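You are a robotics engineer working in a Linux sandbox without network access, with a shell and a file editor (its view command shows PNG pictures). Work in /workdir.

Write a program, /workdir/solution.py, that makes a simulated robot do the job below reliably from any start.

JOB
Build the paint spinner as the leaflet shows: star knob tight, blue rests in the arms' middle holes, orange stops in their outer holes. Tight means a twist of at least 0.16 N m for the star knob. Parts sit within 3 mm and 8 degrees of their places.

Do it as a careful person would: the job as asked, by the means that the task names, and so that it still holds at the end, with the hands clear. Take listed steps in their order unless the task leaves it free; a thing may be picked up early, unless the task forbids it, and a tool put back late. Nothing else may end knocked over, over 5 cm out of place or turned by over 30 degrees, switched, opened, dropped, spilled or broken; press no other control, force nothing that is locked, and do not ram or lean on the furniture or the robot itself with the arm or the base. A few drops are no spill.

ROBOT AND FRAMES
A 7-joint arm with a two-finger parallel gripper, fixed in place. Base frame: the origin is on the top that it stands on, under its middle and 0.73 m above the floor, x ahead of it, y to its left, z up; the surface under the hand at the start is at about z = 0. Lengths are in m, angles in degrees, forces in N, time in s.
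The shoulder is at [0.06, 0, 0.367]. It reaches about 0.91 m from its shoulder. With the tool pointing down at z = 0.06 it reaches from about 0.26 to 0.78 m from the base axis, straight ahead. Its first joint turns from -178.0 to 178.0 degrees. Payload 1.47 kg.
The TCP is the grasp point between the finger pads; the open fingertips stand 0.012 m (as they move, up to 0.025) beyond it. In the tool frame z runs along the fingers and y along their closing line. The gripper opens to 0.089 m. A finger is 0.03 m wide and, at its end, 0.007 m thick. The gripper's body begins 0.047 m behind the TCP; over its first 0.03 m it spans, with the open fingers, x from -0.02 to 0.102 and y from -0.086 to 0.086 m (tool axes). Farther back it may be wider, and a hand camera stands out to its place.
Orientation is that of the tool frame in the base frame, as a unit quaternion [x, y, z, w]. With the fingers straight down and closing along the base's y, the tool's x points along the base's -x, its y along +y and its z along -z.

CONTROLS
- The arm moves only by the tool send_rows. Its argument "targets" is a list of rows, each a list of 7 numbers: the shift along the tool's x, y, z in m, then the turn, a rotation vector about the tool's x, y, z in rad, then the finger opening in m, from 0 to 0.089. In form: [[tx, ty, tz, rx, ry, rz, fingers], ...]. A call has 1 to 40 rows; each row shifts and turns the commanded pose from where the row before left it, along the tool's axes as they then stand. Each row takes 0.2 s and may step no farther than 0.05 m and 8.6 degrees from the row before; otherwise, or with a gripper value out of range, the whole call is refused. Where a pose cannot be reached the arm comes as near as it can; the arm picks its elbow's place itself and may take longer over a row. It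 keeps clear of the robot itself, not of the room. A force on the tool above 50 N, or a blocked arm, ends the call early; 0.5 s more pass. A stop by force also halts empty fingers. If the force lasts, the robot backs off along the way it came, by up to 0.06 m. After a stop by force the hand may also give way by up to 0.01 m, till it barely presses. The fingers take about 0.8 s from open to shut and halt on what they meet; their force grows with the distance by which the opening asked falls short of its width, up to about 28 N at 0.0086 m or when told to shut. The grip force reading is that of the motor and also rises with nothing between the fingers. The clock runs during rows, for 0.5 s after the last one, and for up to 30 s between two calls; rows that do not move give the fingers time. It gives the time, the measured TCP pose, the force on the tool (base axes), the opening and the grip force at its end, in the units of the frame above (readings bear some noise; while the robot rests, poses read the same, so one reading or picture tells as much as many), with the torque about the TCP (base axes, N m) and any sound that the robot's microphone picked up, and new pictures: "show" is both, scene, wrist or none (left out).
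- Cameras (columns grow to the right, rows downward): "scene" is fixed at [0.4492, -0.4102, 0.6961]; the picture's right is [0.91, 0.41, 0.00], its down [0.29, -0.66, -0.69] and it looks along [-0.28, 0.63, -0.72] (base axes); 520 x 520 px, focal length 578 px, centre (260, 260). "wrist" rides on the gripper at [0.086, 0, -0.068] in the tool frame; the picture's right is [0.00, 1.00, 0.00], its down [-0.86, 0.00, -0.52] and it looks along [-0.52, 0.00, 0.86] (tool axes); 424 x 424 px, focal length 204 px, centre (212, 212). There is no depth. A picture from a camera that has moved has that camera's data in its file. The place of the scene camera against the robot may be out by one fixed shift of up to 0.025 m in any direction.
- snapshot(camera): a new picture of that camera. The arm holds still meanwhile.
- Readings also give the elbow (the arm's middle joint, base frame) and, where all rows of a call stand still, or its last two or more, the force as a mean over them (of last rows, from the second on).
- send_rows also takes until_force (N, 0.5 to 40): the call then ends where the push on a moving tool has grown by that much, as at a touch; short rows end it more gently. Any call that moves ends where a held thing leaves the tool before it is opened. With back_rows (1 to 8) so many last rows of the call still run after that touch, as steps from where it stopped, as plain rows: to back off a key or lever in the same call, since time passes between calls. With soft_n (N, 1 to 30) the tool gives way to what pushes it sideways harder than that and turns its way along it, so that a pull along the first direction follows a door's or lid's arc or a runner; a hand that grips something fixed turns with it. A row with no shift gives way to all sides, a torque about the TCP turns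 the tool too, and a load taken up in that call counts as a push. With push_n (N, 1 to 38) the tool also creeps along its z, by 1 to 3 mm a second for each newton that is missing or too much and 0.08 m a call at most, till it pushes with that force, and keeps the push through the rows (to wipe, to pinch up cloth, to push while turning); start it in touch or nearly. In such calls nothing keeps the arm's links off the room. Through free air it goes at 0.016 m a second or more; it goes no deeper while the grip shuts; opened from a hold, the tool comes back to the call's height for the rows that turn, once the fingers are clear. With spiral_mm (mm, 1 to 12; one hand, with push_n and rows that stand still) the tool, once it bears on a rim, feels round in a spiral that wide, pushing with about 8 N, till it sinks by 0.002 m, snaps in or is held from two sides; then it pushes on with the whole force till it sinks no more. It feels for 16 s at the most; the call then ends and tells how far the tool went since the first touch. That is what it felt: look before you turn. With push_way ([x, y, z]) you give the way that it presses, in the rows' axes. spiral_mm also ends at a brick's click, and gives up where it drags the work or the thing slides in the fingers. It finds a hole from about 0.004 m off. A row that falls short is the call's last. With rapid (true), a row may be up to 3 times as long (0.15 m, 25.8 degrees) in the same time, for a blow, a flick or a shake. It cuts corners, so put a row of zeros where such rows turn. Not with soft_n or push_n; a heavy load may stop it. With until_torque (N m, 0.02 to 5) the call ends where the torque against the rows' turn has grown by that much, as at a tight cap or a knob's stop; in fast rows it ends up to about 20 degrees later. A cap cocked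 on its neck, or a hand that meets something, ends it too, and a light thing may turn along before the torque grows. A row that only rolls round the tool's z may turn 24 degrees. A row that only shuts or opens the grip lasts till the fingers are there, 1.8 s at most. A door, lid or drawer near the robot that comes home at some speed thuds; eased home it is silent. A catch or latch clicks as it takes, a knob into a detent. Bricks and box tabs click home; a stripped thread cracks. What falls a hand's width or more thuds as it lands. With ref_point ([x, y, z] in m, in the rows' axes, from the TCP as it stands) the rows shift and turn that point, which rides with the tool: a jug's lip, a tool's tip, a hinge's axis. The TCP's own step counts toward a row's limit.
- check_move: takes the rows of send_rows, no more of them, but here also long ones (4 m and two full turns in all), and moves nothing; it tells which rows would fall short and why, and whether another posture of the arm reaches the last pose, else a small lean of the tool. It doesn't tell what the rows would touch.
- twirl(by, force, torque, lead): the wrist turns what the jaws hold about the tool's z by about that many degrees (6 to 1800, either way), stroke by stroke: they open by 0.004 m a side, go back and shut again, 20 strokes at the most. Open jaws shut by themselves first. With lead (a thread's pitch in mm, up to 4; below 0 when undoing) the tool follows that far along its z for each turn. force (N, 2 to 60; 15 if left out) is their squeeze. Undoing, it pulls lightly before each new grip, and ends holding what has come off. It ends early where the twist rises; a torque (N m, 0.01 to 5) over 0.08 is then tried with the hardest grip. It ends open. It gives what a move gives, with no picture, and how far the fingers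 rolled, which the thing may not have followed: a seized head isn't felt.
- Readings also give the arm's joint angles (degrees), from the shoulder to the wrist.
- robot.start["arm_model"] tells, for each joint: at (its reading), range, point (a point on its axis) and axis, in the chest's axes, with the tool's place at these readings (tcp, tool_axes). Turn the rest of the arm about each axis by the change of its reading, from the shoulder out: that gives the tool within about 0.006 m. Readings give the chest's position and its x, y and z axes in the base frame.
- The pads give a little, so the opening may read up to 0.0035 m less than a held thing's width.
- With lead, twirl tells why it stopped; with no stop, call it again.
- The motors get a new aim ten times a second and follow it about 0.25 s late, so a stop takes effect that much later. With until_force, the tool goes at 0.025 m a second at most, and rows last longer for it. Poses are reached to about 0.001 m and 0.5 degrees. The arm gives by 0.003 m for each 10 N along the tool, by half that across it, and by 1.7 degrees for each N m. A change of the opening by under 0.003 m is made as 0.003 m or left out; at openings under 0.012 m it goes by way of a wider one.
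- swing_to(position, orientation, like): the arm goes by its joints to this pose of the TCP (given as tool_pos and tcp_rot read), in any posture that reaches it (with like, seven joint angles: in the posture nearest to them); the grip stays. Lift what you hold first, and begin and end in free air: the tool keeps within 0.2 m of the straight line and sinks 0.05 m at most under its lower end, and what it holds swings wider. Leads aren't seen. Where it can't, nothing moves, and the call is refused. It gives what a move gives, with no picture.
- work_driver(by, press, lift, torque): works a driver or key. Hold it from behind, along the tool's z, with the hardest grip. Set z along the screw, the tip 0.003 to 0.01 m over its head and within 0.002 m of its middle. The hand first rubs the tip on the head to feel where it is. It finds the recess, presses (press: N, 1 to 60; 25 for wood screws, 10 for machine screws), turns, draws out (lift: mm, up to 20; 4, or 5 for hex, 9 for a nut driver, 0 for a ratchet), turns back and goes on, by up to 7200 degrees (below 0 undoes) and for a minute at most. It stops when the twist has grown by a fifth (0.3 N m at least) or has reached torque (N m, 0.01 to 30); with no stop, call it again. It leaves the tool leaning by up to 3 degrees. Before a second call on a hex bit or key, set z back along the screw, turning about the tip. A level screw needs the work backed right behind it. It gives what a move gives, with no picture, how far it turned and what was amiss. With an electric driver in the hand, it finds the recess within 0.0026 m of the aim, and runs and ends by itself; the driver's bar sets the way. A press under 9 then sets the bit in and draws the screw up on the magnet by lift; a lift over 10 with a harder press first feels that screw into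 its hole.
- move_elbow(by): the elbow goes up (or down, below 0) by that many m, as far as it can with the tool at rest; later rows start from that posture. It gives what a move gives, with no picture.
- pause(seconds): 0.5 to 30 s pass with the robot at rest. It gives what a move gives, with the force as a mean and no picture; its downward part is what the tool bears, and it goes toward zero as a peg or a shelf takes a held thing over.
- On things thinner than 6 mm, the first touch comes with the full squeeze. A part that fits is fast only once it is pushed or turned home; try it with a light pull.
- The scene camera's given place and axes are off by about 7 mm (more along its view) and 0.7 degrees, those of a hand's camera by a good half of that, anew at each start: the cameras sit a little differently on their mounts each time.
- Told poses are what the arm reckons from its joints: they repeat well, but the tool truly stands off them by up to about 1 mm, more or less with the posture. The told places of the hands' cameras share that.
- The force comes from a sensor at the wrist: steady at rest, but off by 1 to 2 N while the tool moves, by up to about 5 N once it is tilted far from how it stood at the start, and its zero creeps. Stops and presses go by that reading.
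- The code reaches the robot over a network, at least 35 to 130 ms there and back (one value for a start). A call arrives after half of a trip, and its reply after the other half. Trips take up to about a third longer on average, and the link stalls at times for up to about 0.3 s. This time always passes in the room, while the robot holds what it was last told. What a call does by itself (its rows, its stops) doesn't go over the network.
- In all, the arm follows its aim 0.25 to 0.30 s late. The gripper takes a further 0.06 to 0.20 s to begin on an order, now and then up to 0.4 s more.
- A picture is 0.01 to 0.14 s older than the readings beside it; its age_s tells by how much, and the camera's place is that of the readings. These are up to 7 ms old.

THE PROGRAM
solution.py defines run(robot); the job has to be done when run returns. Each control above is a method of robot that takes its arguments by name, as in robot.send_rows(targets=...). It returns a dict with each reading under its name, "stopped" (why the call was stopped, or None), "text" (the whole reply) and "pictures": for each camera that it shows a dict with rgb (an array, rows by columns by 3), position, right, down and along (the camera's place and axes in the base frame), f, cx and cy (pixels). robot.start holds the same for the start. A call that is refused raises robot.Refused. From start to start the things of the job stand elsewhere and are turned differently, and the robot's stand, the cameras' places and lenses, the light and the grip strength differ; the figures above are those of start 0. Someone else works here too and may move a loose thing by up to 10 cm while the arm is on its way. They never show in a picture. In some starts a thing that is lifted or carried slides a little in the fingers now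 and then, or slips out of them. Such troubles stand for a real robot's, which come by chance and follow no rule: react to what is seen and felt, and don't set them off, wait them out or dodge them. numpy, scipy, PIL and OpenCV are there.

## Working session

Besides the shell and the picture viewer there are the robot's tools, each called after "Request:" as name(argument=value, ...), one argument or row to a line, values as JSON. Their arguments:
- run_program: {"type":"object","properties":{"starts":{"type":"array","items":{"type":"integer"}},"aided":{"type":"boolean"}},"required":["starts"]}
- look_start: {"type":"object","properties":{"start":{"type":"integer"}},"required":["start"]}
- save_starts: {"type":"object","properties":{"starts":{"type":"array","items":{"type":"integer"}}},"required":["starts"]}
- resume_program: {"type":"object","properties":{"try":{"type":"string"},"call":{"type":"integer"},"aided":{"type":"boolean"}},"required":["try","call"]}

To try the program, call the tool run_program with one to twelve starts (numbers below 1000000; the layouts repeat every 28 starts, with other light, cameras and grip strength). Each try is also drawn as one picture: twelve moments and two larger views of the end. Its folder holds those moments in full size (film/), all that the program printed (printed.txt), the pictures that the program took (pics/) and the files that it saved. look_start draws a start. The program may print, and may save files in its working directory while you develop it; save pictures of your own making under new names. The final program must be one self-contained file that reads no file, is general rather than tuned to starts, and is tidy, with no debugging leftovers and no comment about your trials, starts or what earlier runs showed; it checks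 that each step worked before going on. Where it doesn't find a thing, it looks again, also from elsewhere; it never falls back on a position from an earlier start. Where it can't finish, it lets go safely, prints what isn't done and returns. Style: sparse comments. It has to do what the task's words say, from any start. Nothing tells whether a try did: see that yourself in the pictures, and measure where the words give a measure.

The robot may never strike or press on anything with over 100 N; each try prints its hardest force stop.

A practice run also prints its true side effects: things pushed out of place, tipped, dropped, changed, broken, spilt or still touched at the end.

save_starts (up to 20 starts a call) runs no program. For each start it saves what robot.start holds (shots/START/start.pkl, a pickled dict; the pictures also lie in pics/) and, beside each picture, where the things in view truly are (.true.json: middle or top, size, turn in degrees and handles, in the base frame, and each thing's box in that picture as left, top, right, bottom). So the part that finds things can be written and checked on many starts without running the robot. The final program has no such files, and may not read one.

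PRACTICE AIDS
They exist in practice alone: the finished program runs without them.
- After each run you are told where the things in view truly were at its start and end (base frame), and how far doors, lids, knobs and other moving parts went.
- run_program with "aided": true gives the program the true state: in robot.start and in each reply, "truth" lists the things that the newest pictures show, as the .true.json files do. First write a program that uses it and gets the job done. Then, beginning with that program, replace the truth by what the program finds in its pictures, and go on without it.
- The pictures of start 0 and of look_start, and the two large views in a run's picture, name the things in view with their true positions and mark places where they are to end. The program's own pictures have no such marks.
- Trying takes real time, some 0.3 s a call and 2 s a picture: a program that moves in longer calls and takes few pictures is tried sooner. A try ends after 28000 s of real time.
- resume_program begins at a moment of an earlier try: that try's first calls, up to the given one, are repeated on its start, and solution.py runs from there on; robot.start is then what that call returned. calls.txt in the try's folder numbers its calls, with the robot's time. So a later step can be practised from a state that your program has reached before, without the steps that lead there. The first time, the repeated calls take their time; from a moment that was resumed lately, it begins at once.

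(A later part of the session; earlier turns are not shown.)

View /workdir/pics/m.png

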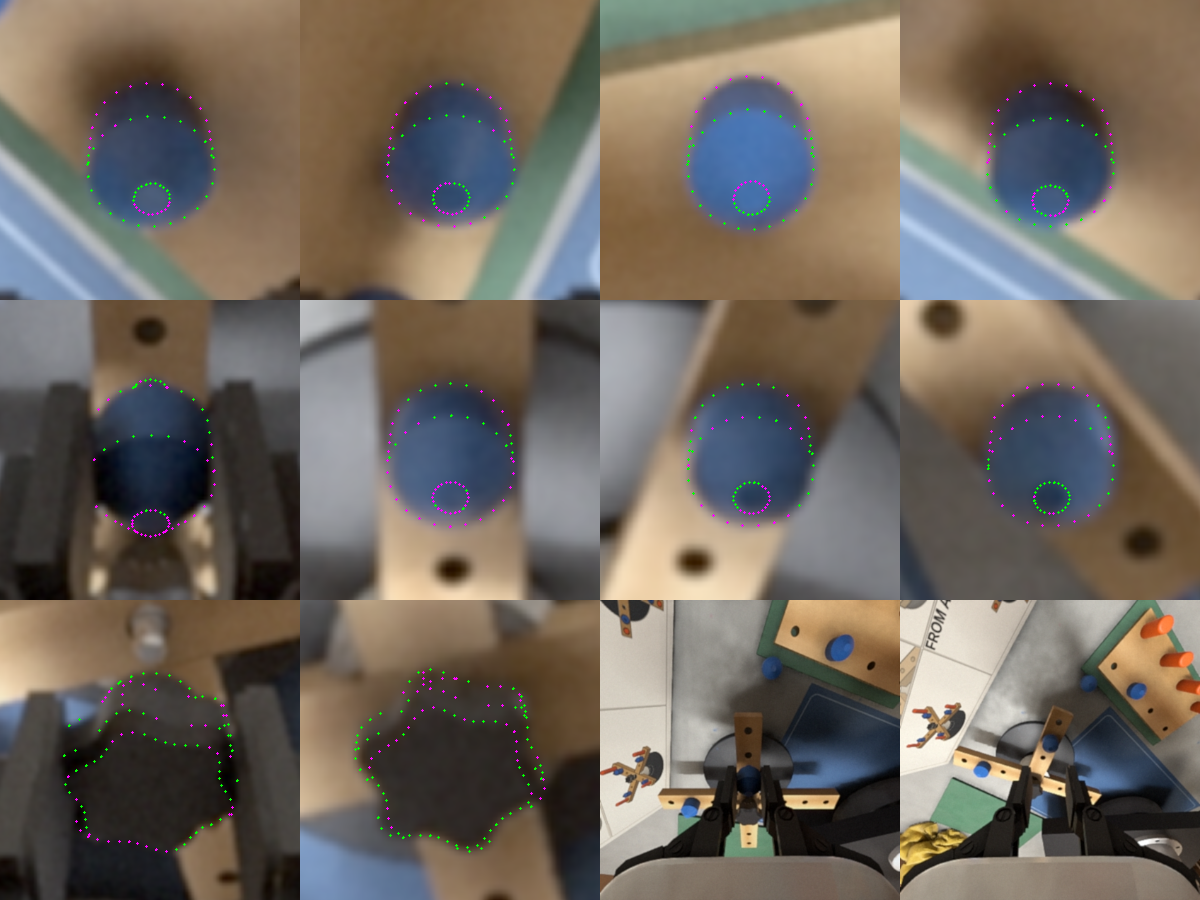

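Request:
run_program(
  starts=[1,2],
  aided=true,
)

```text
start 1: the program crashed; ended at 26 s after 17 calls; force stops 0; side effects: none; picture: runs/017_start1/film.png
truly, at the start (base frame, m): spinner foot middle [0.226, 0.184, 0.043], turned -45.0 degrees; spinner hub middle [0.079, 0.328, 0.024], turned -41.0 degrees; spinner arm middle [-0.008, 0.416, 0.015], turned 49.0 degrees; spinner arm middle [0.035, 0.379, 0.015], turned 49.0 degrees; blue canvas rest middle [0.303, -0.011, 0.027], turned -44.0 degrees; blue canvas rest middle [0.336, 0.023, 0.027], turned -44.0 degrees; blue canvas rest middle [0.37, 0.058, 0.027], turned -44.0 degrees; blue canvas rest middle [0.383, 0.126, 0.017], turned -47.0 degrees; orange canvas stop middle [0.339, -0.046, 0.034], turned -44.0 degrees; orange canvas stop middle [0.372, -0.012, 0.034], turned -44.0 degrees; orange canvas stop middle [0.406, 0.023, 0.034], turned -44.0 degrees; orange canvas stop middle [0.439, 0.057, 0.034], turned -44.0 degrees; star knob middle [0.162, 0.409, 0.02], turned 4.0 degrees; red tea towel middle [0.56, -0.097, 0.019], its own corners [[0.561, -0.046, 0.001], [0.475, -0.085, 0.024], [0.479, -0.14, 0.003], [0.655, -0.185, 0.001]], 33% lying open; peg board middle [0.371, 0.023, 0.011], turned -44.0 degrees
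truly, at the end (base frame, m): spinner foot middle [0.204, 0.161, 0.043], turned -45.0 degrees; spinner hub middle [0.079, 0.328, 0.024], turned -41.0 degrees; spinner arm middle [-0.008, 0.416, 0.015], turned 49.0 degrees; spinner arm middle [0.035, 0.379, 0.015], turned 49.0 degrees; blue canvas rest middle [0.303, -0.011, 0.027], turned -44.0 degrees; blue canvas rest middle [0.336, 0.023, 0.027], turned -44.0 degrees; blue canvas rest middle [0.37, 0.058, 0.027], turned -44.0 degrees; blue canvas rest middle [0.383, 0.126, 0.017], turned -47.0 degrees; orange canvas stop middle [0.339, -0.046, 0.034], turned -44.0 degrees; orange canvas stop middle [0.372, -0.012, 0.034], turned -44.0 degrees; orange canvas stop middle [0.406, 0.023, 0.034], turned -44.0 degrees; orange canvas stop middle [0.439, 0.057, 0.034], turned -44.0 degrees; star knob middle [0.162, 0.409, 0.02], turned 4.0 degrees; peg board middle [0.371, 0.023, 0.011], turned -44.0 degrees; spinner parts board middle [0.044, 0.371, 0.004], turned -41.0 degrees; spinner leaflet middle [0.466, 0.337, 0.133], turned -42.0 degrees
0.097 0 0.002 45 [0. 0. 0.] [-1.5, -1.6, 0.2] 0.0972 stopped in row 6: the force on the tool chang
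0.097 0 0.002 225 [-22. -23.   0.] [7.4, 6.5, 0.0] 0.0976 
Traceback (most recent call last):
  File "solution.py", line 395, in run
    go(pointing_down(c+Z*0.14,rad(135)))
    ~~^^^^^^^^^^^^^^^^^^^^^^^^^^^^^^^^^^
  File "solution.py", line 389, in go
    q,ok=postures(T[None]); assert ok[0]; arm.travel(q[0])
                                   ~~^^^
AssertionError

start 2: the program crashed; ended at 23 s after 17 calls; force stops 0; side effects: none; picture: runs/017_start2/film.png
truly, at the start (base frame, m): spinner foot middle [0.226, 0.184, 0.043], turned -45.0 degrees; thrust bearing middle [0.023, 0.27, 0.013], turned -55.0 degrees; spinner hub middle [0.111, 0.316, 0.024], turned -22.0 degrees; spinner arm middle [0.024, 0.425, 0.015], turned 35.0 degrees; spinner arm middle [0.056, 0.379, 0.015], turned 35.0 degrees; blue canvas rest middle [0.252, -0.025, 0.017], turned 80.0 degrees; blue canvas rest middle [0.33, 0.018, 0.027], turned -45.0 degrees; blue canvas rest middle [0.363, 0.052, 0.027], turned -45.0 degrees; blue canvas rest middle [0.361, 0.108, 0.017], turned 160.0 degrees; orange canvas stop middle [0.331, -0.051, 0.034], turned -45.0 degrees; orange canvas stop middle [0.365, -0.017, 0.034], turned -45.0 degrees; orange canvas stop middle [0.399, 0.017, 0.034], turned -45.0 degrees; orange canvas stop middle [0.457, 0.11, 0.008], turned 135.0 degrees; star knob middle [0.216, 0.376, 0.02], turned -70.0 degrees; peg board middle [0.364, 0.018, 0.011], turned -45.0 degrees; spinner leaflet middle [0.385, 0.43, 0.133], turned -46.0 degrees
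truly, at the end (base frame, m): spinner foot middle [0.203, 0.16, 0.043], turned -45.0 degrees; thrust bearing middle [0.023, 0.27, 0.013], turned -55.0 degrees; spinner hub middle [0.111, 0.316, 0.024], turned -22.0 degrees; spinner arm middle [0.024, 0.425, 0.015], turned 35.0 degrees; spinner arm middle [0.056, 0.379, 0.015], turned 35.0 degrees; blue canvas rest middle [0.252, -0.025, 0.017], turned 80.0 degrees; blue canvas rest middle [0.33, 0.018, 0.027], turned -45.0 degrees; blue canvas rest middle [0.361, 0.108, 0.017], turned 160.0 degrees; orange canvas stop middle [0.331, -0.051, 0.034], turned -45.0 degrees; orange canvas stop middle [0.365, -0.017, 0.034], turned -45.0 degrees; orange canvas stop middle [0.399, 0.017, 0.034], turned -45.0 degrees; orange canvas stop middle [0.457, 0.11, 0.008], turned 135.0 degrees; star knob middle [0.216, 0.376, 0.02], turned -70.0 degrees; peg board middle [0.364, 0.018, 0.011], turned -45.0 degrees; spinner parts board middle [0.063, 0.369, 0.004], turned -55.0 degrees; spinner leaflet middle [0.385, 0.43, 0.133], turned -46.0 degrees
0.097 0 0.002 45 [0. 0. 0.] [-1.3, -0.8, 0.6] 0.0975 stopped in row 6: the force on the tool chang
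0.097 0 0.002 225 [-23. -24.   0.] [6.5, 7.1, -0.3] 0.0977 
Traceback (most recent call last):
  File "solution.py", line 395, in run
    go(pointing_down(c+Z*0.14,rad(135)))
    ~~^^^^^^^^^^^^^^^^^^^^^^^^^^^^^^^^^^
  File "solution.py", line 389, in go
    q,ok=postures(T[None]); assert ok[0]; arm.travel(q[0])
                                   ~~^^^
AssertionError
```

```bash
cd /workdir; ls; wc -l src/*.py; cat dev/mk.sh
```

```text
dev
pics
runs
shots
solution.py
src
start0
  150 src/a_geometry.py
  228 src/b_robot.py
  115 src/c_shapes.py
  184 src/d_match.py
  287 src/e_find.py
  226 src/f_bench.py
  119 src/g_holds.py
  478 src/h_build.py
 1787 total
#!/bin/bash
# dev build: mk.sh [extra python line]
cd /workdir; cat src/*.py dev/hook.py > solution.py; echo "$1" >> solution.py; python3 -c "import ast;ast.parse(open('solution.py').read())"
```

```bash
cd /workdir; cat src/a_*.py src/b_*.py src/c_*.py
```

```text
"""Builds the paint spinner: bearing, hub, two arms, star knob, four rests, four stops.

Lengths are in metres, poses are 4x4 matrices in the base frame. A part's own z is its
axis and points up once it is mounted; its origin lies in its underside.
"""
import heapq
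import itertools

import cv2
import numpy as np
from scipy.spatial.transform import Rotation

X, Y, Z = np.eye(3)
rad = np.radians


class Trouble(Exception):
    """A step did not work; it may be tried again."""


# ---------------------------------------------------------------- geometry

def norm(v):
    return np.linalg.norm(v, axis=-1)


def unit(v):
    return v / np.maximum(norm(v), 1e-12)[..., None]


def heading(angle):
    return np.stack([np.cos(angle), np.sin(angle), np.zeros_like(angle)], -1)


def bearing_of(v):
    return np.arctan2(v[..., 1], v[..., 0])


def wrap(angle, period=2 * np.pi):
    return (angle + period / 2) % period - period / 2


def grid(*axes):
    return np.array(list(itertools.product(*axes)), float).T


def pose(at=(0, 0, 0), turn=(0, 0, 0)):
    """Poses from positions and rotation vectors; leading axes broadcast."""
    at, turn = np.broadcast_arrays(np.asarray(at, float), np.asarray(turn, float))
    out = np.zeros(at.shape[:-1] + (4, 4))
    out[..., :3, :3] = Rotation.from_rotvec(turn.reshape(-1, 3).copy()).as_matrix().reshape(at.shape + (3,))
    out[..., :3, 3] = at
    out[..., 3, 3] = 1
    return out


def spin(axis, angle):
    return pose(turn=np.asarray(angle, float)[..., None] * axis)


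def inverse(T):
    return np.linalg.inv(T)


def carry(T, points):
    return points @ np.swapaxes(T[..., :3, :3], -1, -2) + T[..., None, :3, 3]


def turn_of(T):
    return Rotation.from_matrix(T[..., :3, :3]).as_rotvec()


def tilt_of(T):
    return np.arccos(np.clip(T[..., 2, 2], -1, 1))


def shifted(T, by):
    out = np.array(T)
    out[..., :3, 3] += by
    return out


class Solid:
    """A box, or a cylinder about its own z, given by its middle and half sizes."""

    def __init__(self, T, half, round=False):
        self.T, self.half, self.round = T, np.array(half, float), round

    def moved(self, T):
        return Solid(T @ self.T, self.half, self.round)

    def local(self, points):
        return (points - self.T[:3, 3]) @ self.T[:3, :3]

    def distance(self, points):
        p = self.local(points)
        if self.round:
            d = np.stack([np.hypot(p[..., 0], p[..., 1]) - self.half[0], np.abs(p[..., 2]) - self.half[2]], -1)
        else:
            d = np.abs(p) - self.half
        return norm(np.maximum(d, 0)) + np.minimum(d.max(-1), 0)

    def hides(self, points, eye, grow=0.0):
        """Whether the solid stands between each point and the eye."""
        p, half = self.local(points), self.half + grow
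        d = self.local(eye) - p + 1e-12
        a, b = (-half - p) / d, (half - p) / d
        near, far = np.minimum(a, b), np.maximum(a, b)
        if self.round:
            dd = d[..., 0] ** 2 + d[..., 1] ** 2
            mid = -(p[..., 0] * d[..., 0] + p[..., 1] * d[..., 1]) / dd
            chord = mid ** 2 - (p[..., 0] ** 2 + p[..., 1] ** 2 - half[0] ** 2) / dd
            span = np.sign(chord) * np.sqrt(np.abs(chord))
            near, far = np.maximum(near[..., 2], mid - span), np.minimum(far[..., 2], mid + span)
        else:
            near, far = near.max(-1), far.min(-1)
        return np.maximum(near, 0) < np.minimum(far, 1)


def box(low, high):
    low, high = np.array(low, float), np.array(high, float)
    return Solid(pose((low + high) / 2), (high - low) / 2)


def cylinder(radius, z0, z1, x=0.0, y=0.0):
    return Solid(pose((x, y, (z0 + z1) / 2)), (radius, radius, (z1 - z0) / 2), round=True)


def balls(start, end, radius, count):
    return np.c_[np.linspace(start, end, count), np.broadcast_to(radius, count)]


def clearance(spheres, solids, horizon=0.05):
    """Least gap of each set of spheres (sets, n, 4) to the solids, as far as the horizon."""
    gap = np.full(len(spheres), horizon)
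    if spheres.size:
        middle = spheres[..., :3].mean(1)
        size = (norm(spheres[..., :3] - middle[:, None]) + spheres[..., 3]).max(1)
        for solid in solids:
            near = solid.distance(middle) - size < gap
            if near.any():
                gap[near] = np.minimum(gap[near], (solid.distance(spheres[near, :, :3]) - spheres[near, :, 3]).min(1))
    return gap


def carry_balls(T, spheres):
    points = carry(T, spheres[:, :3])
    return np.concatenate([points, np.broadcast_to(spheres[:, 3:], points.shape[:-1] + (1,))], -1)


# ---------------------------------------------------------------- the robot's own shape

JOINT_POINTS = np.array([[0.06, 0, 0.367], [0.06, 0, 0.367], [0.06, 0, 0.66], [0.1125, 0, 0.66],
                         [0.035, 0, 1.0025], [0.035, 0, 1.0025], [-0.041, 0, 1.0995]])
JOINT_AXES = (2, 1, 2, 1, 2, 1, 2)
JOINT_LOW = rad([-170, -112, -170, 30, -170, -90, -168])
JOINT_HIGH = rad([170, 114, 170, 179.5, 170, 125, 168])
FLANGE_TO_TCP = pose((0, 0, 0.1498), Z * np.pi)
SHOULDER = JOINT_POINTS[0] * (1, 1, 0)
LINKS = {2: balls((0, 0, -0.1), (0.045, 0, 0), 0.062, 3),
         4: np.r_[balls((0, 0, -0.27), (0, 0, -0.07), 0.052, 5), [[0, 0, 0, 0.058]]],
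         6: balls((0, 0, -0.11), (0, 0, 0), 0.042, 4)}
PLATE = box((-0.132, -0.13, 0.064), (0.149, 0.222, 0.101))
STAND = [PLATE, cylinder(0.135, 0, 0.07), cylinder(0.064, 0.1, 0.42, x=0.06), cylinder(0.03, 0.1, 1.2, -0.092, 0.17)]
TABLE = box((-2, -2, -1), (2, 2, 0))
CAMERA = pose((0.0865, 0, -0.0678), Y * rad(-31.1)) @ spin(Z, np.pi / 2)
OPEN = 0.088


def fingertip(opening):
    """How far the fingertips stand beyond the TCP; they swing forward as they close."""
    return np.sqrt(0.055 ** 2 - (opening / 2 - 0.009) ** 2) - 0.030


def finger_balls(opening):
    tip, parts = fingertip(opening), []
    for side in (-1, 1):
        for back, radius in ((0.0015, 0.0015), (0.0035, 0.0035), (0.011, 0.004), (0.021, 0.006), (0.033, 0.007)):
            y, x = side * (opening / 2 + max(radius, 0.003)), 0.0155 - radius
            parts.append(balls((-x, y, tip - back), (x, y, tip - back), radius, 4 if back < 0.02 else 3))
    return np.concatenate(parts)


def hand_balls(opening):
    tip = fingertip(opening)
    parts = [balls((0, 0, -0.125), (0, 0, -0.1), (0.045, 0.036), 2),
             balls((-0.042, 0, -0.125), (-0.042, 0, -0.105), 0.02, 2),
             balls((0.05, 0, -0.125), (0.07, 0, -0.1), 0.012, 2), [[0.09, 0, -0.077, 0.025]]]
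    for side in (-1, 1):
        parts += [balls((0, side * 0.029, -0.105), (0, side * 0.029, -0.072), (0.03, 0.026), 2),
                  balls((0, side * (opening / 2 + 0.012), tip - 0.046), (0, side * (opening / 2 + 0.027), tip - 0.064),
                        (0.012, 0.015), 2),
                  [[0, side * (opening / 4 + 0.042), tip - 0.085, 0.013]]]
    return np.concatenate(parts)


def hand_solids(opening):
    tip, solids = fingertip(opening), [box((-0.024, -0.056, -0.15), (0.024, 0.056, -0.047))]
    for side in (-1, 1):
        for wide, thick, ahead, behind in ((0.0155, 0.008, 0, 0.02), (0.0155, 0.014, 0.012, 0.042), (0.014, 0.04, 0.04, 0.08)):
            low, high = sorted((side * opening / 2, side * (opening / 2 + thick)))
            solids.append(box((-wide, low, tip - behind), (wide, high, tip - ahead)))
    return solids


def link_frames(q):
    """Frames of the seven links for postures (n, 7)."""
    frames, T = [], np.eye(4)
    cos, sin = np.cos(q), np.sin(q)
    for i, axis in enumerate(JOINT_AXES):
        step = np.tile(np.eye(4), (len(q), 1, 1))
        a, b = (0, 1) if axis == 2 else (2, 0)
        step[:, a, a] = step[:, b, b] = cos[:, i]
        step[:, b, a], step[:, a, b] = sin[:, i], -sin[:, i]
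        step[:, :3, 3] = JOINT_POINTS[i] - (JOINT_POINTS[i - 1] if i else 0)
        T = T @ step
        frames.append(T)
    return frames


def tool_pose(q):
    return link_frames(q)[-1] @ FLANGE_TO_TCP


def link_balls(q):
    frames = link_frames(q)
    return np.concatenate([carry_balls(frames[i], spheres) for i, spheres in LINKS.items()], 1)


def postures(goals, seed=None):
    """Elbow-up postures for tool poses (n, 4, 4), and whether each is reached."""
    if seed is None:
        swing = bearing_of(goals[:, :3, 3] - 0.25 * goals[:, :3, 2] - SHOULDER)
        q = np.tile([0, 0.2, 0, 2.3, 0, 0.7, 0], (len(goals), 1))
        q[:, 0] = swing
        q[:, 6] = wrap(swing - bearing_of(goals[:, :3, 1]) - np.pi / 2)
    else:
        q = np.array(np.broadcast_to(seed, (len(goals), 7)))
    rounds = 30 if seed is None else 12
    for k in range(rounds):
        frames = link_frames(q)
        T = frames[-1] @ FLANGE_TO_TCP
        miss = np.c_[goals[:, :3, 3] - T[:, :3, 3], 0.3 * turn_of(goals @ np.swapaxes(T, 1, 2))]
        axes = np.stack([f[:, :3, a] for f, a in zip(frames, JOINT_AXES)], 1)
        levers = T[:, None, :3, 3] - np.stack([f[:, :3, 3] for f in frames], 1)
        Jt = np.concatenate([np.cross(axes, levers), 0.3 * axes], 2)
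        J = np.swapaxes(Jt, 1, 2)
        pull = -q * (0, 0, 0.5, 0, 0.15, 0, 0) * (seed is None and k < rounds - 5)
        rest = miss[..., None] - J @ pull[..., None]
        step = pull + (Jt @ np.linalg.solve(J @ Jt + 1e-4 * np.eye(6), rest))[..., 0]
        q += step * np.minimum(1, 0.4 / (np.abs(step).max(1, keepdims=True) + 1e-9))
        if seed is None:
            q[:, 6] = wrap(q[:, 6])
        q[:, :6] = np.clip(q[:, :6], JOINT_LOW[:6], JOINT_HIGH[:6])
    return q, (norm(miss) < 5e-4) & (np.abs(q[:, 6]) < JOINT_HIGH[6])


def strain(q):
    """A cost that grows toward the joints' ends and with a twisted elbow or wrist."""
    near = np.maximum(0, 1 - np.minimum(q - JOINT_LOW, JOINT_HIGH - q) / rad([20, 20, 20, 6, 20, 20, 45]))
    return (near ** 2).sum(-1) + 0.4 * q[..., 2] ** 2 + 0.15 * q[..., 4] ** 2 + 0.03 * q[..., 6] ** 2


def pointing_down(at, azimuth, lean=0.0):
    """Tool poses with the camera toward the azimuth; a positive lean lifts the camera's side."""
    return pose(at, np.asarray(azimuth, float)[..., None] * Z) @ spin(X, np.pi) @ spin(Y, lean)


# ---------------------------------------------------------------- moving

class Arm:
    """Moves the robot; `room` is a function that lists the solids to keep clear of."""

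    def __init__(self, robot, room):
        self.robot, self.room = robot, room
        self.order = OPEN
        self.load = np.zeros((0, 4))
        self.note(robot.start)

    def note(self, reply):
        self.reply = reply
        self.T = pose(reply["tool_pos"], Rotation.from_quat(reply["tcp_rot"]).as_rotvec())
        self.q = rad(reply["joint angles"])
        self.opening = reply["width"]
        return reply

    def rows_to(self, goal, start=None, stride=0.045):
        start = self.T if start is None else start
        shift, turn = goal[:3, 3] - start[:3, 3], turn_of(inverse(start) @ goal)
        count = int(max(1, np.ceil(norm(shift) / stride), np.ceil(norm(turn) / rad(8))))
        return [[*((start @ pose(turn=turn * i / count))[:3, :3].T @ shift / count).tolist(),
                 *(turn / count).tolist(), self.order] for i in range(count)]

    def send(self, rows, **options):
        return self.note(self.robot.send_rows(targets=rows, **options))

    def line(self, goal, stride=0.045, **options):
        """A straight move; returns why it stopped early, or None."""
        return self.send(self.rows_to(goal, stride=stride)[:40], **options)["stopped"]

    def miss(self, goal):
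        return norm(goal[:3, 3] - self.T[:3, 3]) + 0.03 * norm(turn_of(inverse(self.T) @ goal))

    def can_follow(self, *goals):
        rows = [row for start, goal in zip((self.T,) + goals, goals) for row in self.rows_to(goal, start)]
        return "would fall short" not in self.robot.check_move(targets=rows[:40])["text"]

    def fingers(self, opening):
        self.order = float(np.clip(opening, 0, OPEN))
        self.send([[0, 0, 0, 0, 0, 0, self.order]])

    def gaps(self, q, opening=None, load=None, solids=None):
        """Least gap of arm, hand and load to the room, for each posture."""
        opening = self.opening if opening is None else opening
        solids = STAND + [TABLE] + (self.room() if solids is None else solids)
        hand = np.concatenate([finger_balls(opening), hand_balls(opening), self.load if load is None else load])
        return np.minimum(clearance(carry_balls(tool_pose(q), hand), solids), clearance(link_balls(q)[:, 3:], solids))

    def free_way(self, a, b, margin):
        count = int(np.abs(b - a).max() / rad(2.5)) + 2
        gaps = self.gaps(np.linspace(a, b, count))
        ramp = np.linspace(0, 0.003 * count, count)
        return np.all(gaps >= np.minimum(margin, np.minimum(gaps[0] + ramp, gaps[-1] + ramp[::-1])) - 0.002)

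    def route(self, goal, margin):
        """The shortest chain of clear joint moves from the present posture to the goal."""
        nodes = [self.q, goal]
        for q in (self.q, goal):
            T = tool_pose(q[None])[0]
            inward = unit((SHOULDER - T[:3, 3]) * (1, 1, 0))
            ways = np.array([Z * 0.05, Z * 0.12, Z * 0.22, Z * 0.12 + inward * 0.1, -T[:3, 2] * 0.08])
            above, reached = postures(shifted(np.tile(T, (len(ways), 1, 1)), ways), q)
            nodes += list(above[reached]) + [np.r_[q[0], rad([-18, 0, 125, 0, 74]), q[6]]]
        queue, done = [(0.0, [0])], set()
        while queue:
            cost, path = heapq.heappop(queue)
            if path[-1] in done or (len(path) > 1 and not self.free_way(nodes[path[-2]], nodes[path[-1]], margin)):
                continue
            if path[-1] == 1:
                return [nodes[i] for i in path[1:]]
            done.add(path[-1])
            for i in set(range(len(nodes))) - done:
                heapq.heappush(queue, (cost + 0.5 + norm(nodes[i] - nodes[path[-1]]), path + [i]))
        return None

    def travel(self, goal):
        """Goes to a posture through free air; tells whether there was a way."""
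        route = self.route(goal, 0.025) or self.route(goal, 0.012)
        for q in route or []:
            T = tool_pose(q[None])[0]
            try:
                self.note(self.robot.swing_to(position=T[:3, 3].tolist(), like=np.degrees(q).tolist(),
                                              orientation=Rotation.from_matrix(T[:3, :3]).as_quat().tolist()))
            except self.robot.Refused:
                return False
            if self.reply["stopped"] or self.miss(T) > 0.01:
                raise Trouble(f"the arm stopped on its way: {self.reply['stopped']}")
        return bool(route)

    def go(self, goal, stride=0.03):
        """A short straight move through free air that must arrive."""
        stopped = self.line(goal, stride)
        if stopped or self.miss(goal) > 0.008:
            raise Trouble(f"the arm fell short: {stopped}")

    def settle(self, goal, within):
        for _ in range(4):
            if norm(goal[:3, 3] - self.T[:3, 3]) > within:
                self.go(goal)

    def feel(self, goal, stride, force):
        """A slow straight move that ends at a touch; tells whether it touched."""
        while norm(goal[:3, 3] - self.T[:3, 3]) > 39 * stride:
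            if self.line(shifted(self.T, unit(goal[:3, 3] - self.T[:3, 3]) * 30 * stride), stride, until_force=force):
                return True
        return bool(self.line(goal, stride, until_force=force))


# ---------------------------------------------------------------- the things' shapes

def circle(sides):
    return heading(np.arange(sides) * 2 * np.pi / sides)[:, :2] / np.cos(np.pi / sides) ** 0.7


def rectangle(a, b):
    return np.array([(a, b), (-a, b), (-a, -b), (a, -b)])


def loft(outline, profile, T=np.eye(4), spacing=0.003):
    """Edge samples of an outline that is scaled and raised by each (scale, z) of the profile.

    A sample holds its point, the stretch of edge it stands for, and the normals of the two faces there.
    """
    rings = np.array([np.c_[outline * scale, np.full(len(outline), z)] for scale, z in profile])
    beside = np.roll(rings, -1, 1)
    faces = unit(np.cross(beside[1:] - rings[:-1], rings[1:] - beside[:-1]))
    widening, rise = np.diff(profile, axis=0).T
    faces[rise == 0] = -np.sign(widening[rise == 0, None, None]) * Z
    edges = np.concatenate([np.stack([rings[1:-1], beside[1:-1], faces[:-1], faces[1:]], 2),
                            np.stack([rings[:-1], rings[1:], np.roll(faces, 1, 1), faces], 2)])
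    samples = []
    for start, end, one, other in edges.reshape(-1, 4, 3):
        count = max(1, round(norm(end - start) / spacing))
        if one @ other < 0.9999:
            samples += [(start + (end - start) * (i + 0.5) / count, (end - start) / count, one, other)
                        for i in range(count)]
    samples = np.array(samples) @ T[:3, :3].T
    samples[:, 0] += T[:3, 3]
    return samples


def prism(outline, z0, z1, **options):
    return loft(outline, [(0, z0), (1, z0), (1, z1), (0, z1)], **options)


def mouth(radius, z, way, x=0.0):
    """The rim of a hole that opens upward (way 1) or downward (way -1)."""
    rim = loft(circle(16), [(radius * 1.1, z), (radius, z), (radius, z - way * 1e-5)][::way], pose((x, 0, 0)))
    return rim[norm(rim[:, 1]) > 1e-4]


class Shape:
    """A kind of thing: its colour, its edges for the pictures, and its solids for hiding and collisions."""

    def __init__(self, name, colour, solids, *edges, turns=0):
        self.name, self.colour, self.solids, self.turns = name, colour, solids, turns
        self.points, self.stretch, self.one, self.other = np.concatenate(edges).transpose(1, 0, 2)
        self.sharp = (self.one * self.other).sum(1) < np.cos(rad(28))
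        self.height = self.points[:, 2].max()
        self.radius = norm(self.points[:, :2]).max()
        self.middle = Z * self.height / 2
        self.balls = np.array([[*solid.T[:3, 3], np.hypot(solid.half[0], solid.half[2])] for solid in solids[:2]])


def make_hub():
    post = np.r_[[(0.0143, 0.0143)], 0.0275 * heading(rad(np.linspace(31.3, 58.7, 4)))[:, :2]]
    quarters = [spin(Z, k * np.pi / 2) for k in range(4)]
    body = prism(circle(48) * 0.0275, 0, 0.022)
    body = body[(body[:, 0, 2] < 0.0219) | (np.abs(body[:, 0, :2]).min(1) < 0.0143)]
    posts = np.concatenate([prism(post, 0.022, 0.031, T=T) for T in quarters])
    posts = posts[(posts[:, 0, 2] > 0.0221) | (norm(posts[:, 0, :2]) < 0.027)]
    solids = [cylinder(0.0275, 0, 0.022)] + [box((0.0143, 0.0143, 0.021), (0.0205, 0.0205, 0.031)).moved(T) for T in quarters]
    return Shape("hub", "metal", solids, body, posts, mouth(0.0063, 0.022, 1), mouth(0.0063, 0, -1), turns=4)


def make_arm():
    """With its notch up."""
    side = np.array([(0.125, 0), (0.125, 0.014), (0.0145, 0.014), (0.0145, 0.007)])
    side = np.r_[side, side[::-1] * (-1, 1)]
    body = prism(side, -0.014, 0.014, T=spin(X, np.pi / 2), spacing=0.005)
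    holes = [mouth(0.0041, z, way, sign * x) for x in HOLES for sign in (1, -1) for z, way in ((0.014, 1), (0, -1))]
    solids = [box((-0.125, -0.014, 0), (0.125, 0.014, 0.007)), box((0.0145, -0.014, 0), (0.125, 0.014, 0.014)),
              box((-0.125, -0.014, 0), (-0.0145, 0.014, 0.014))]
    return Shape("arm", "wood", solids, body, mouth(0.0063, 0.007, 1), mouth(0.0063, 0, -1), *holes, turns=2)


def make_knob():
    angle = np.arange(48) * np.pi / 24
    star = heading(angle)[:, :2] * (0.0155 + 0.0034 * ((1 + np.cos(6 * angle)) / 2) ** 1.3)[:, None]
    return Shape("star knob", "dark", [cylinder(0.0105, 0, 0.012), cylinder(0.0163, 0.0125, 0.0243)],
                 loft(circle(24), [(0, 0), (0.0105, 0), (0.0105, 0.0115), (0.012, 0.0115)]), mouth(0.004, 0, -1),
                 loft(star, [(0.8, 0.0115), (1, 0.0133), (1, 0.0217), (0.85, 0.0243), (0, 0.0243)]), turns=6)


def make_peg(name, colour, solids, top):
    profile = [(0, 0), (0.003, 0), (0.004, 0.001), (0.004, PIN), (top[0][0], PIN), *top, (0, top[-1][1])]
    return Shape(name, colour, [cylinder(0.004, 0, PIN + 0.001), *solids], loft(circle(24), profile))


HOLES, PIN = (0.05, 0.08, 0.11), 0.012
FOOT = Shape("foot", "dark", [cylinder(0.08, 0, 0.01), cylinder(0.0195, 0, 0.026), cylinder(0.006, 0, 0.073),
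                              cylinder(0.004, 0, 0.086)],
             loft(circle(64), [(0, 0), (0.08, 0), (0.08, 0.01), (0, 0.01)]),
             loft(circle(24), [(0.03, 0.01), (0.0215, 0.01), (0.019, 0.026), (0.006, 0.026), (0.006, 0.072),
                               (0.004, 0.074), (0.004, 0.085), (0.003, 0.086), (0, 0.086)]))
BEARING = Shape("bearing", "metal", [cylinder(0.017, 0, 0.01)],
                prism(circle(36) * 0.017, 0, 0.01), mouth(0.0062, 0.01, 1), mouth(0.0062, 0, -1))
HUB, ARM, KNOB = make_hub(), make_arm(), make_knob()
ARM.balls = balls((-0.112, 0, 0.007), (0.112, 0, 0.007), 0.016, 13)
REST = make_peg("blue rest", "blue", [cylinder(0.011, PIN, 0.0253), cylinder(0.007, PIN, 0.029), cylinder(0.003, PIN, 0.034)],
                [(0.011, 0.0253), (0.003, 0.034)])
STOP = make_peg("orange stop", "orange", [cylinder(0.008, PIN, 0.048)], [(0.0079, 0.047), (0.0068, 0.048)])
PARTS_BOARD = Shape("parts board", "green", [box((-0.14, -0.095, 0), (0.14, 0.095, 0.008))],
                    prism(rectangle(0.14, 0.095), 0, 0.008, spacing=0.008), turns=2)
PEG_BOARD = Shape("peg board", "board", [box((-0.103, -0.055, 0), (0.103, 0.055, 0.008)),
                                         box((-0.088, -0.04, 0), (0.088, 0.04, 0.022))],
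                  prism(rectangle(0.103, 0.055), 0, 0.008, spacing=0.008),
                  prism(rectangle(0.088, 0.04), 0.008, 0.022, spacing=0.008), turns=2)
GROUNDED = (FOOT, PARTS_BOARD, PEG_BOARD)
STUD_TOP = 0.086
SEAT = {BEARING: 0.026, HUB: 0.036, ARM: 0.058, KNOB: 0.073, REST: 0.06, STOP: 0.06}  # the underside's height, mounted
```

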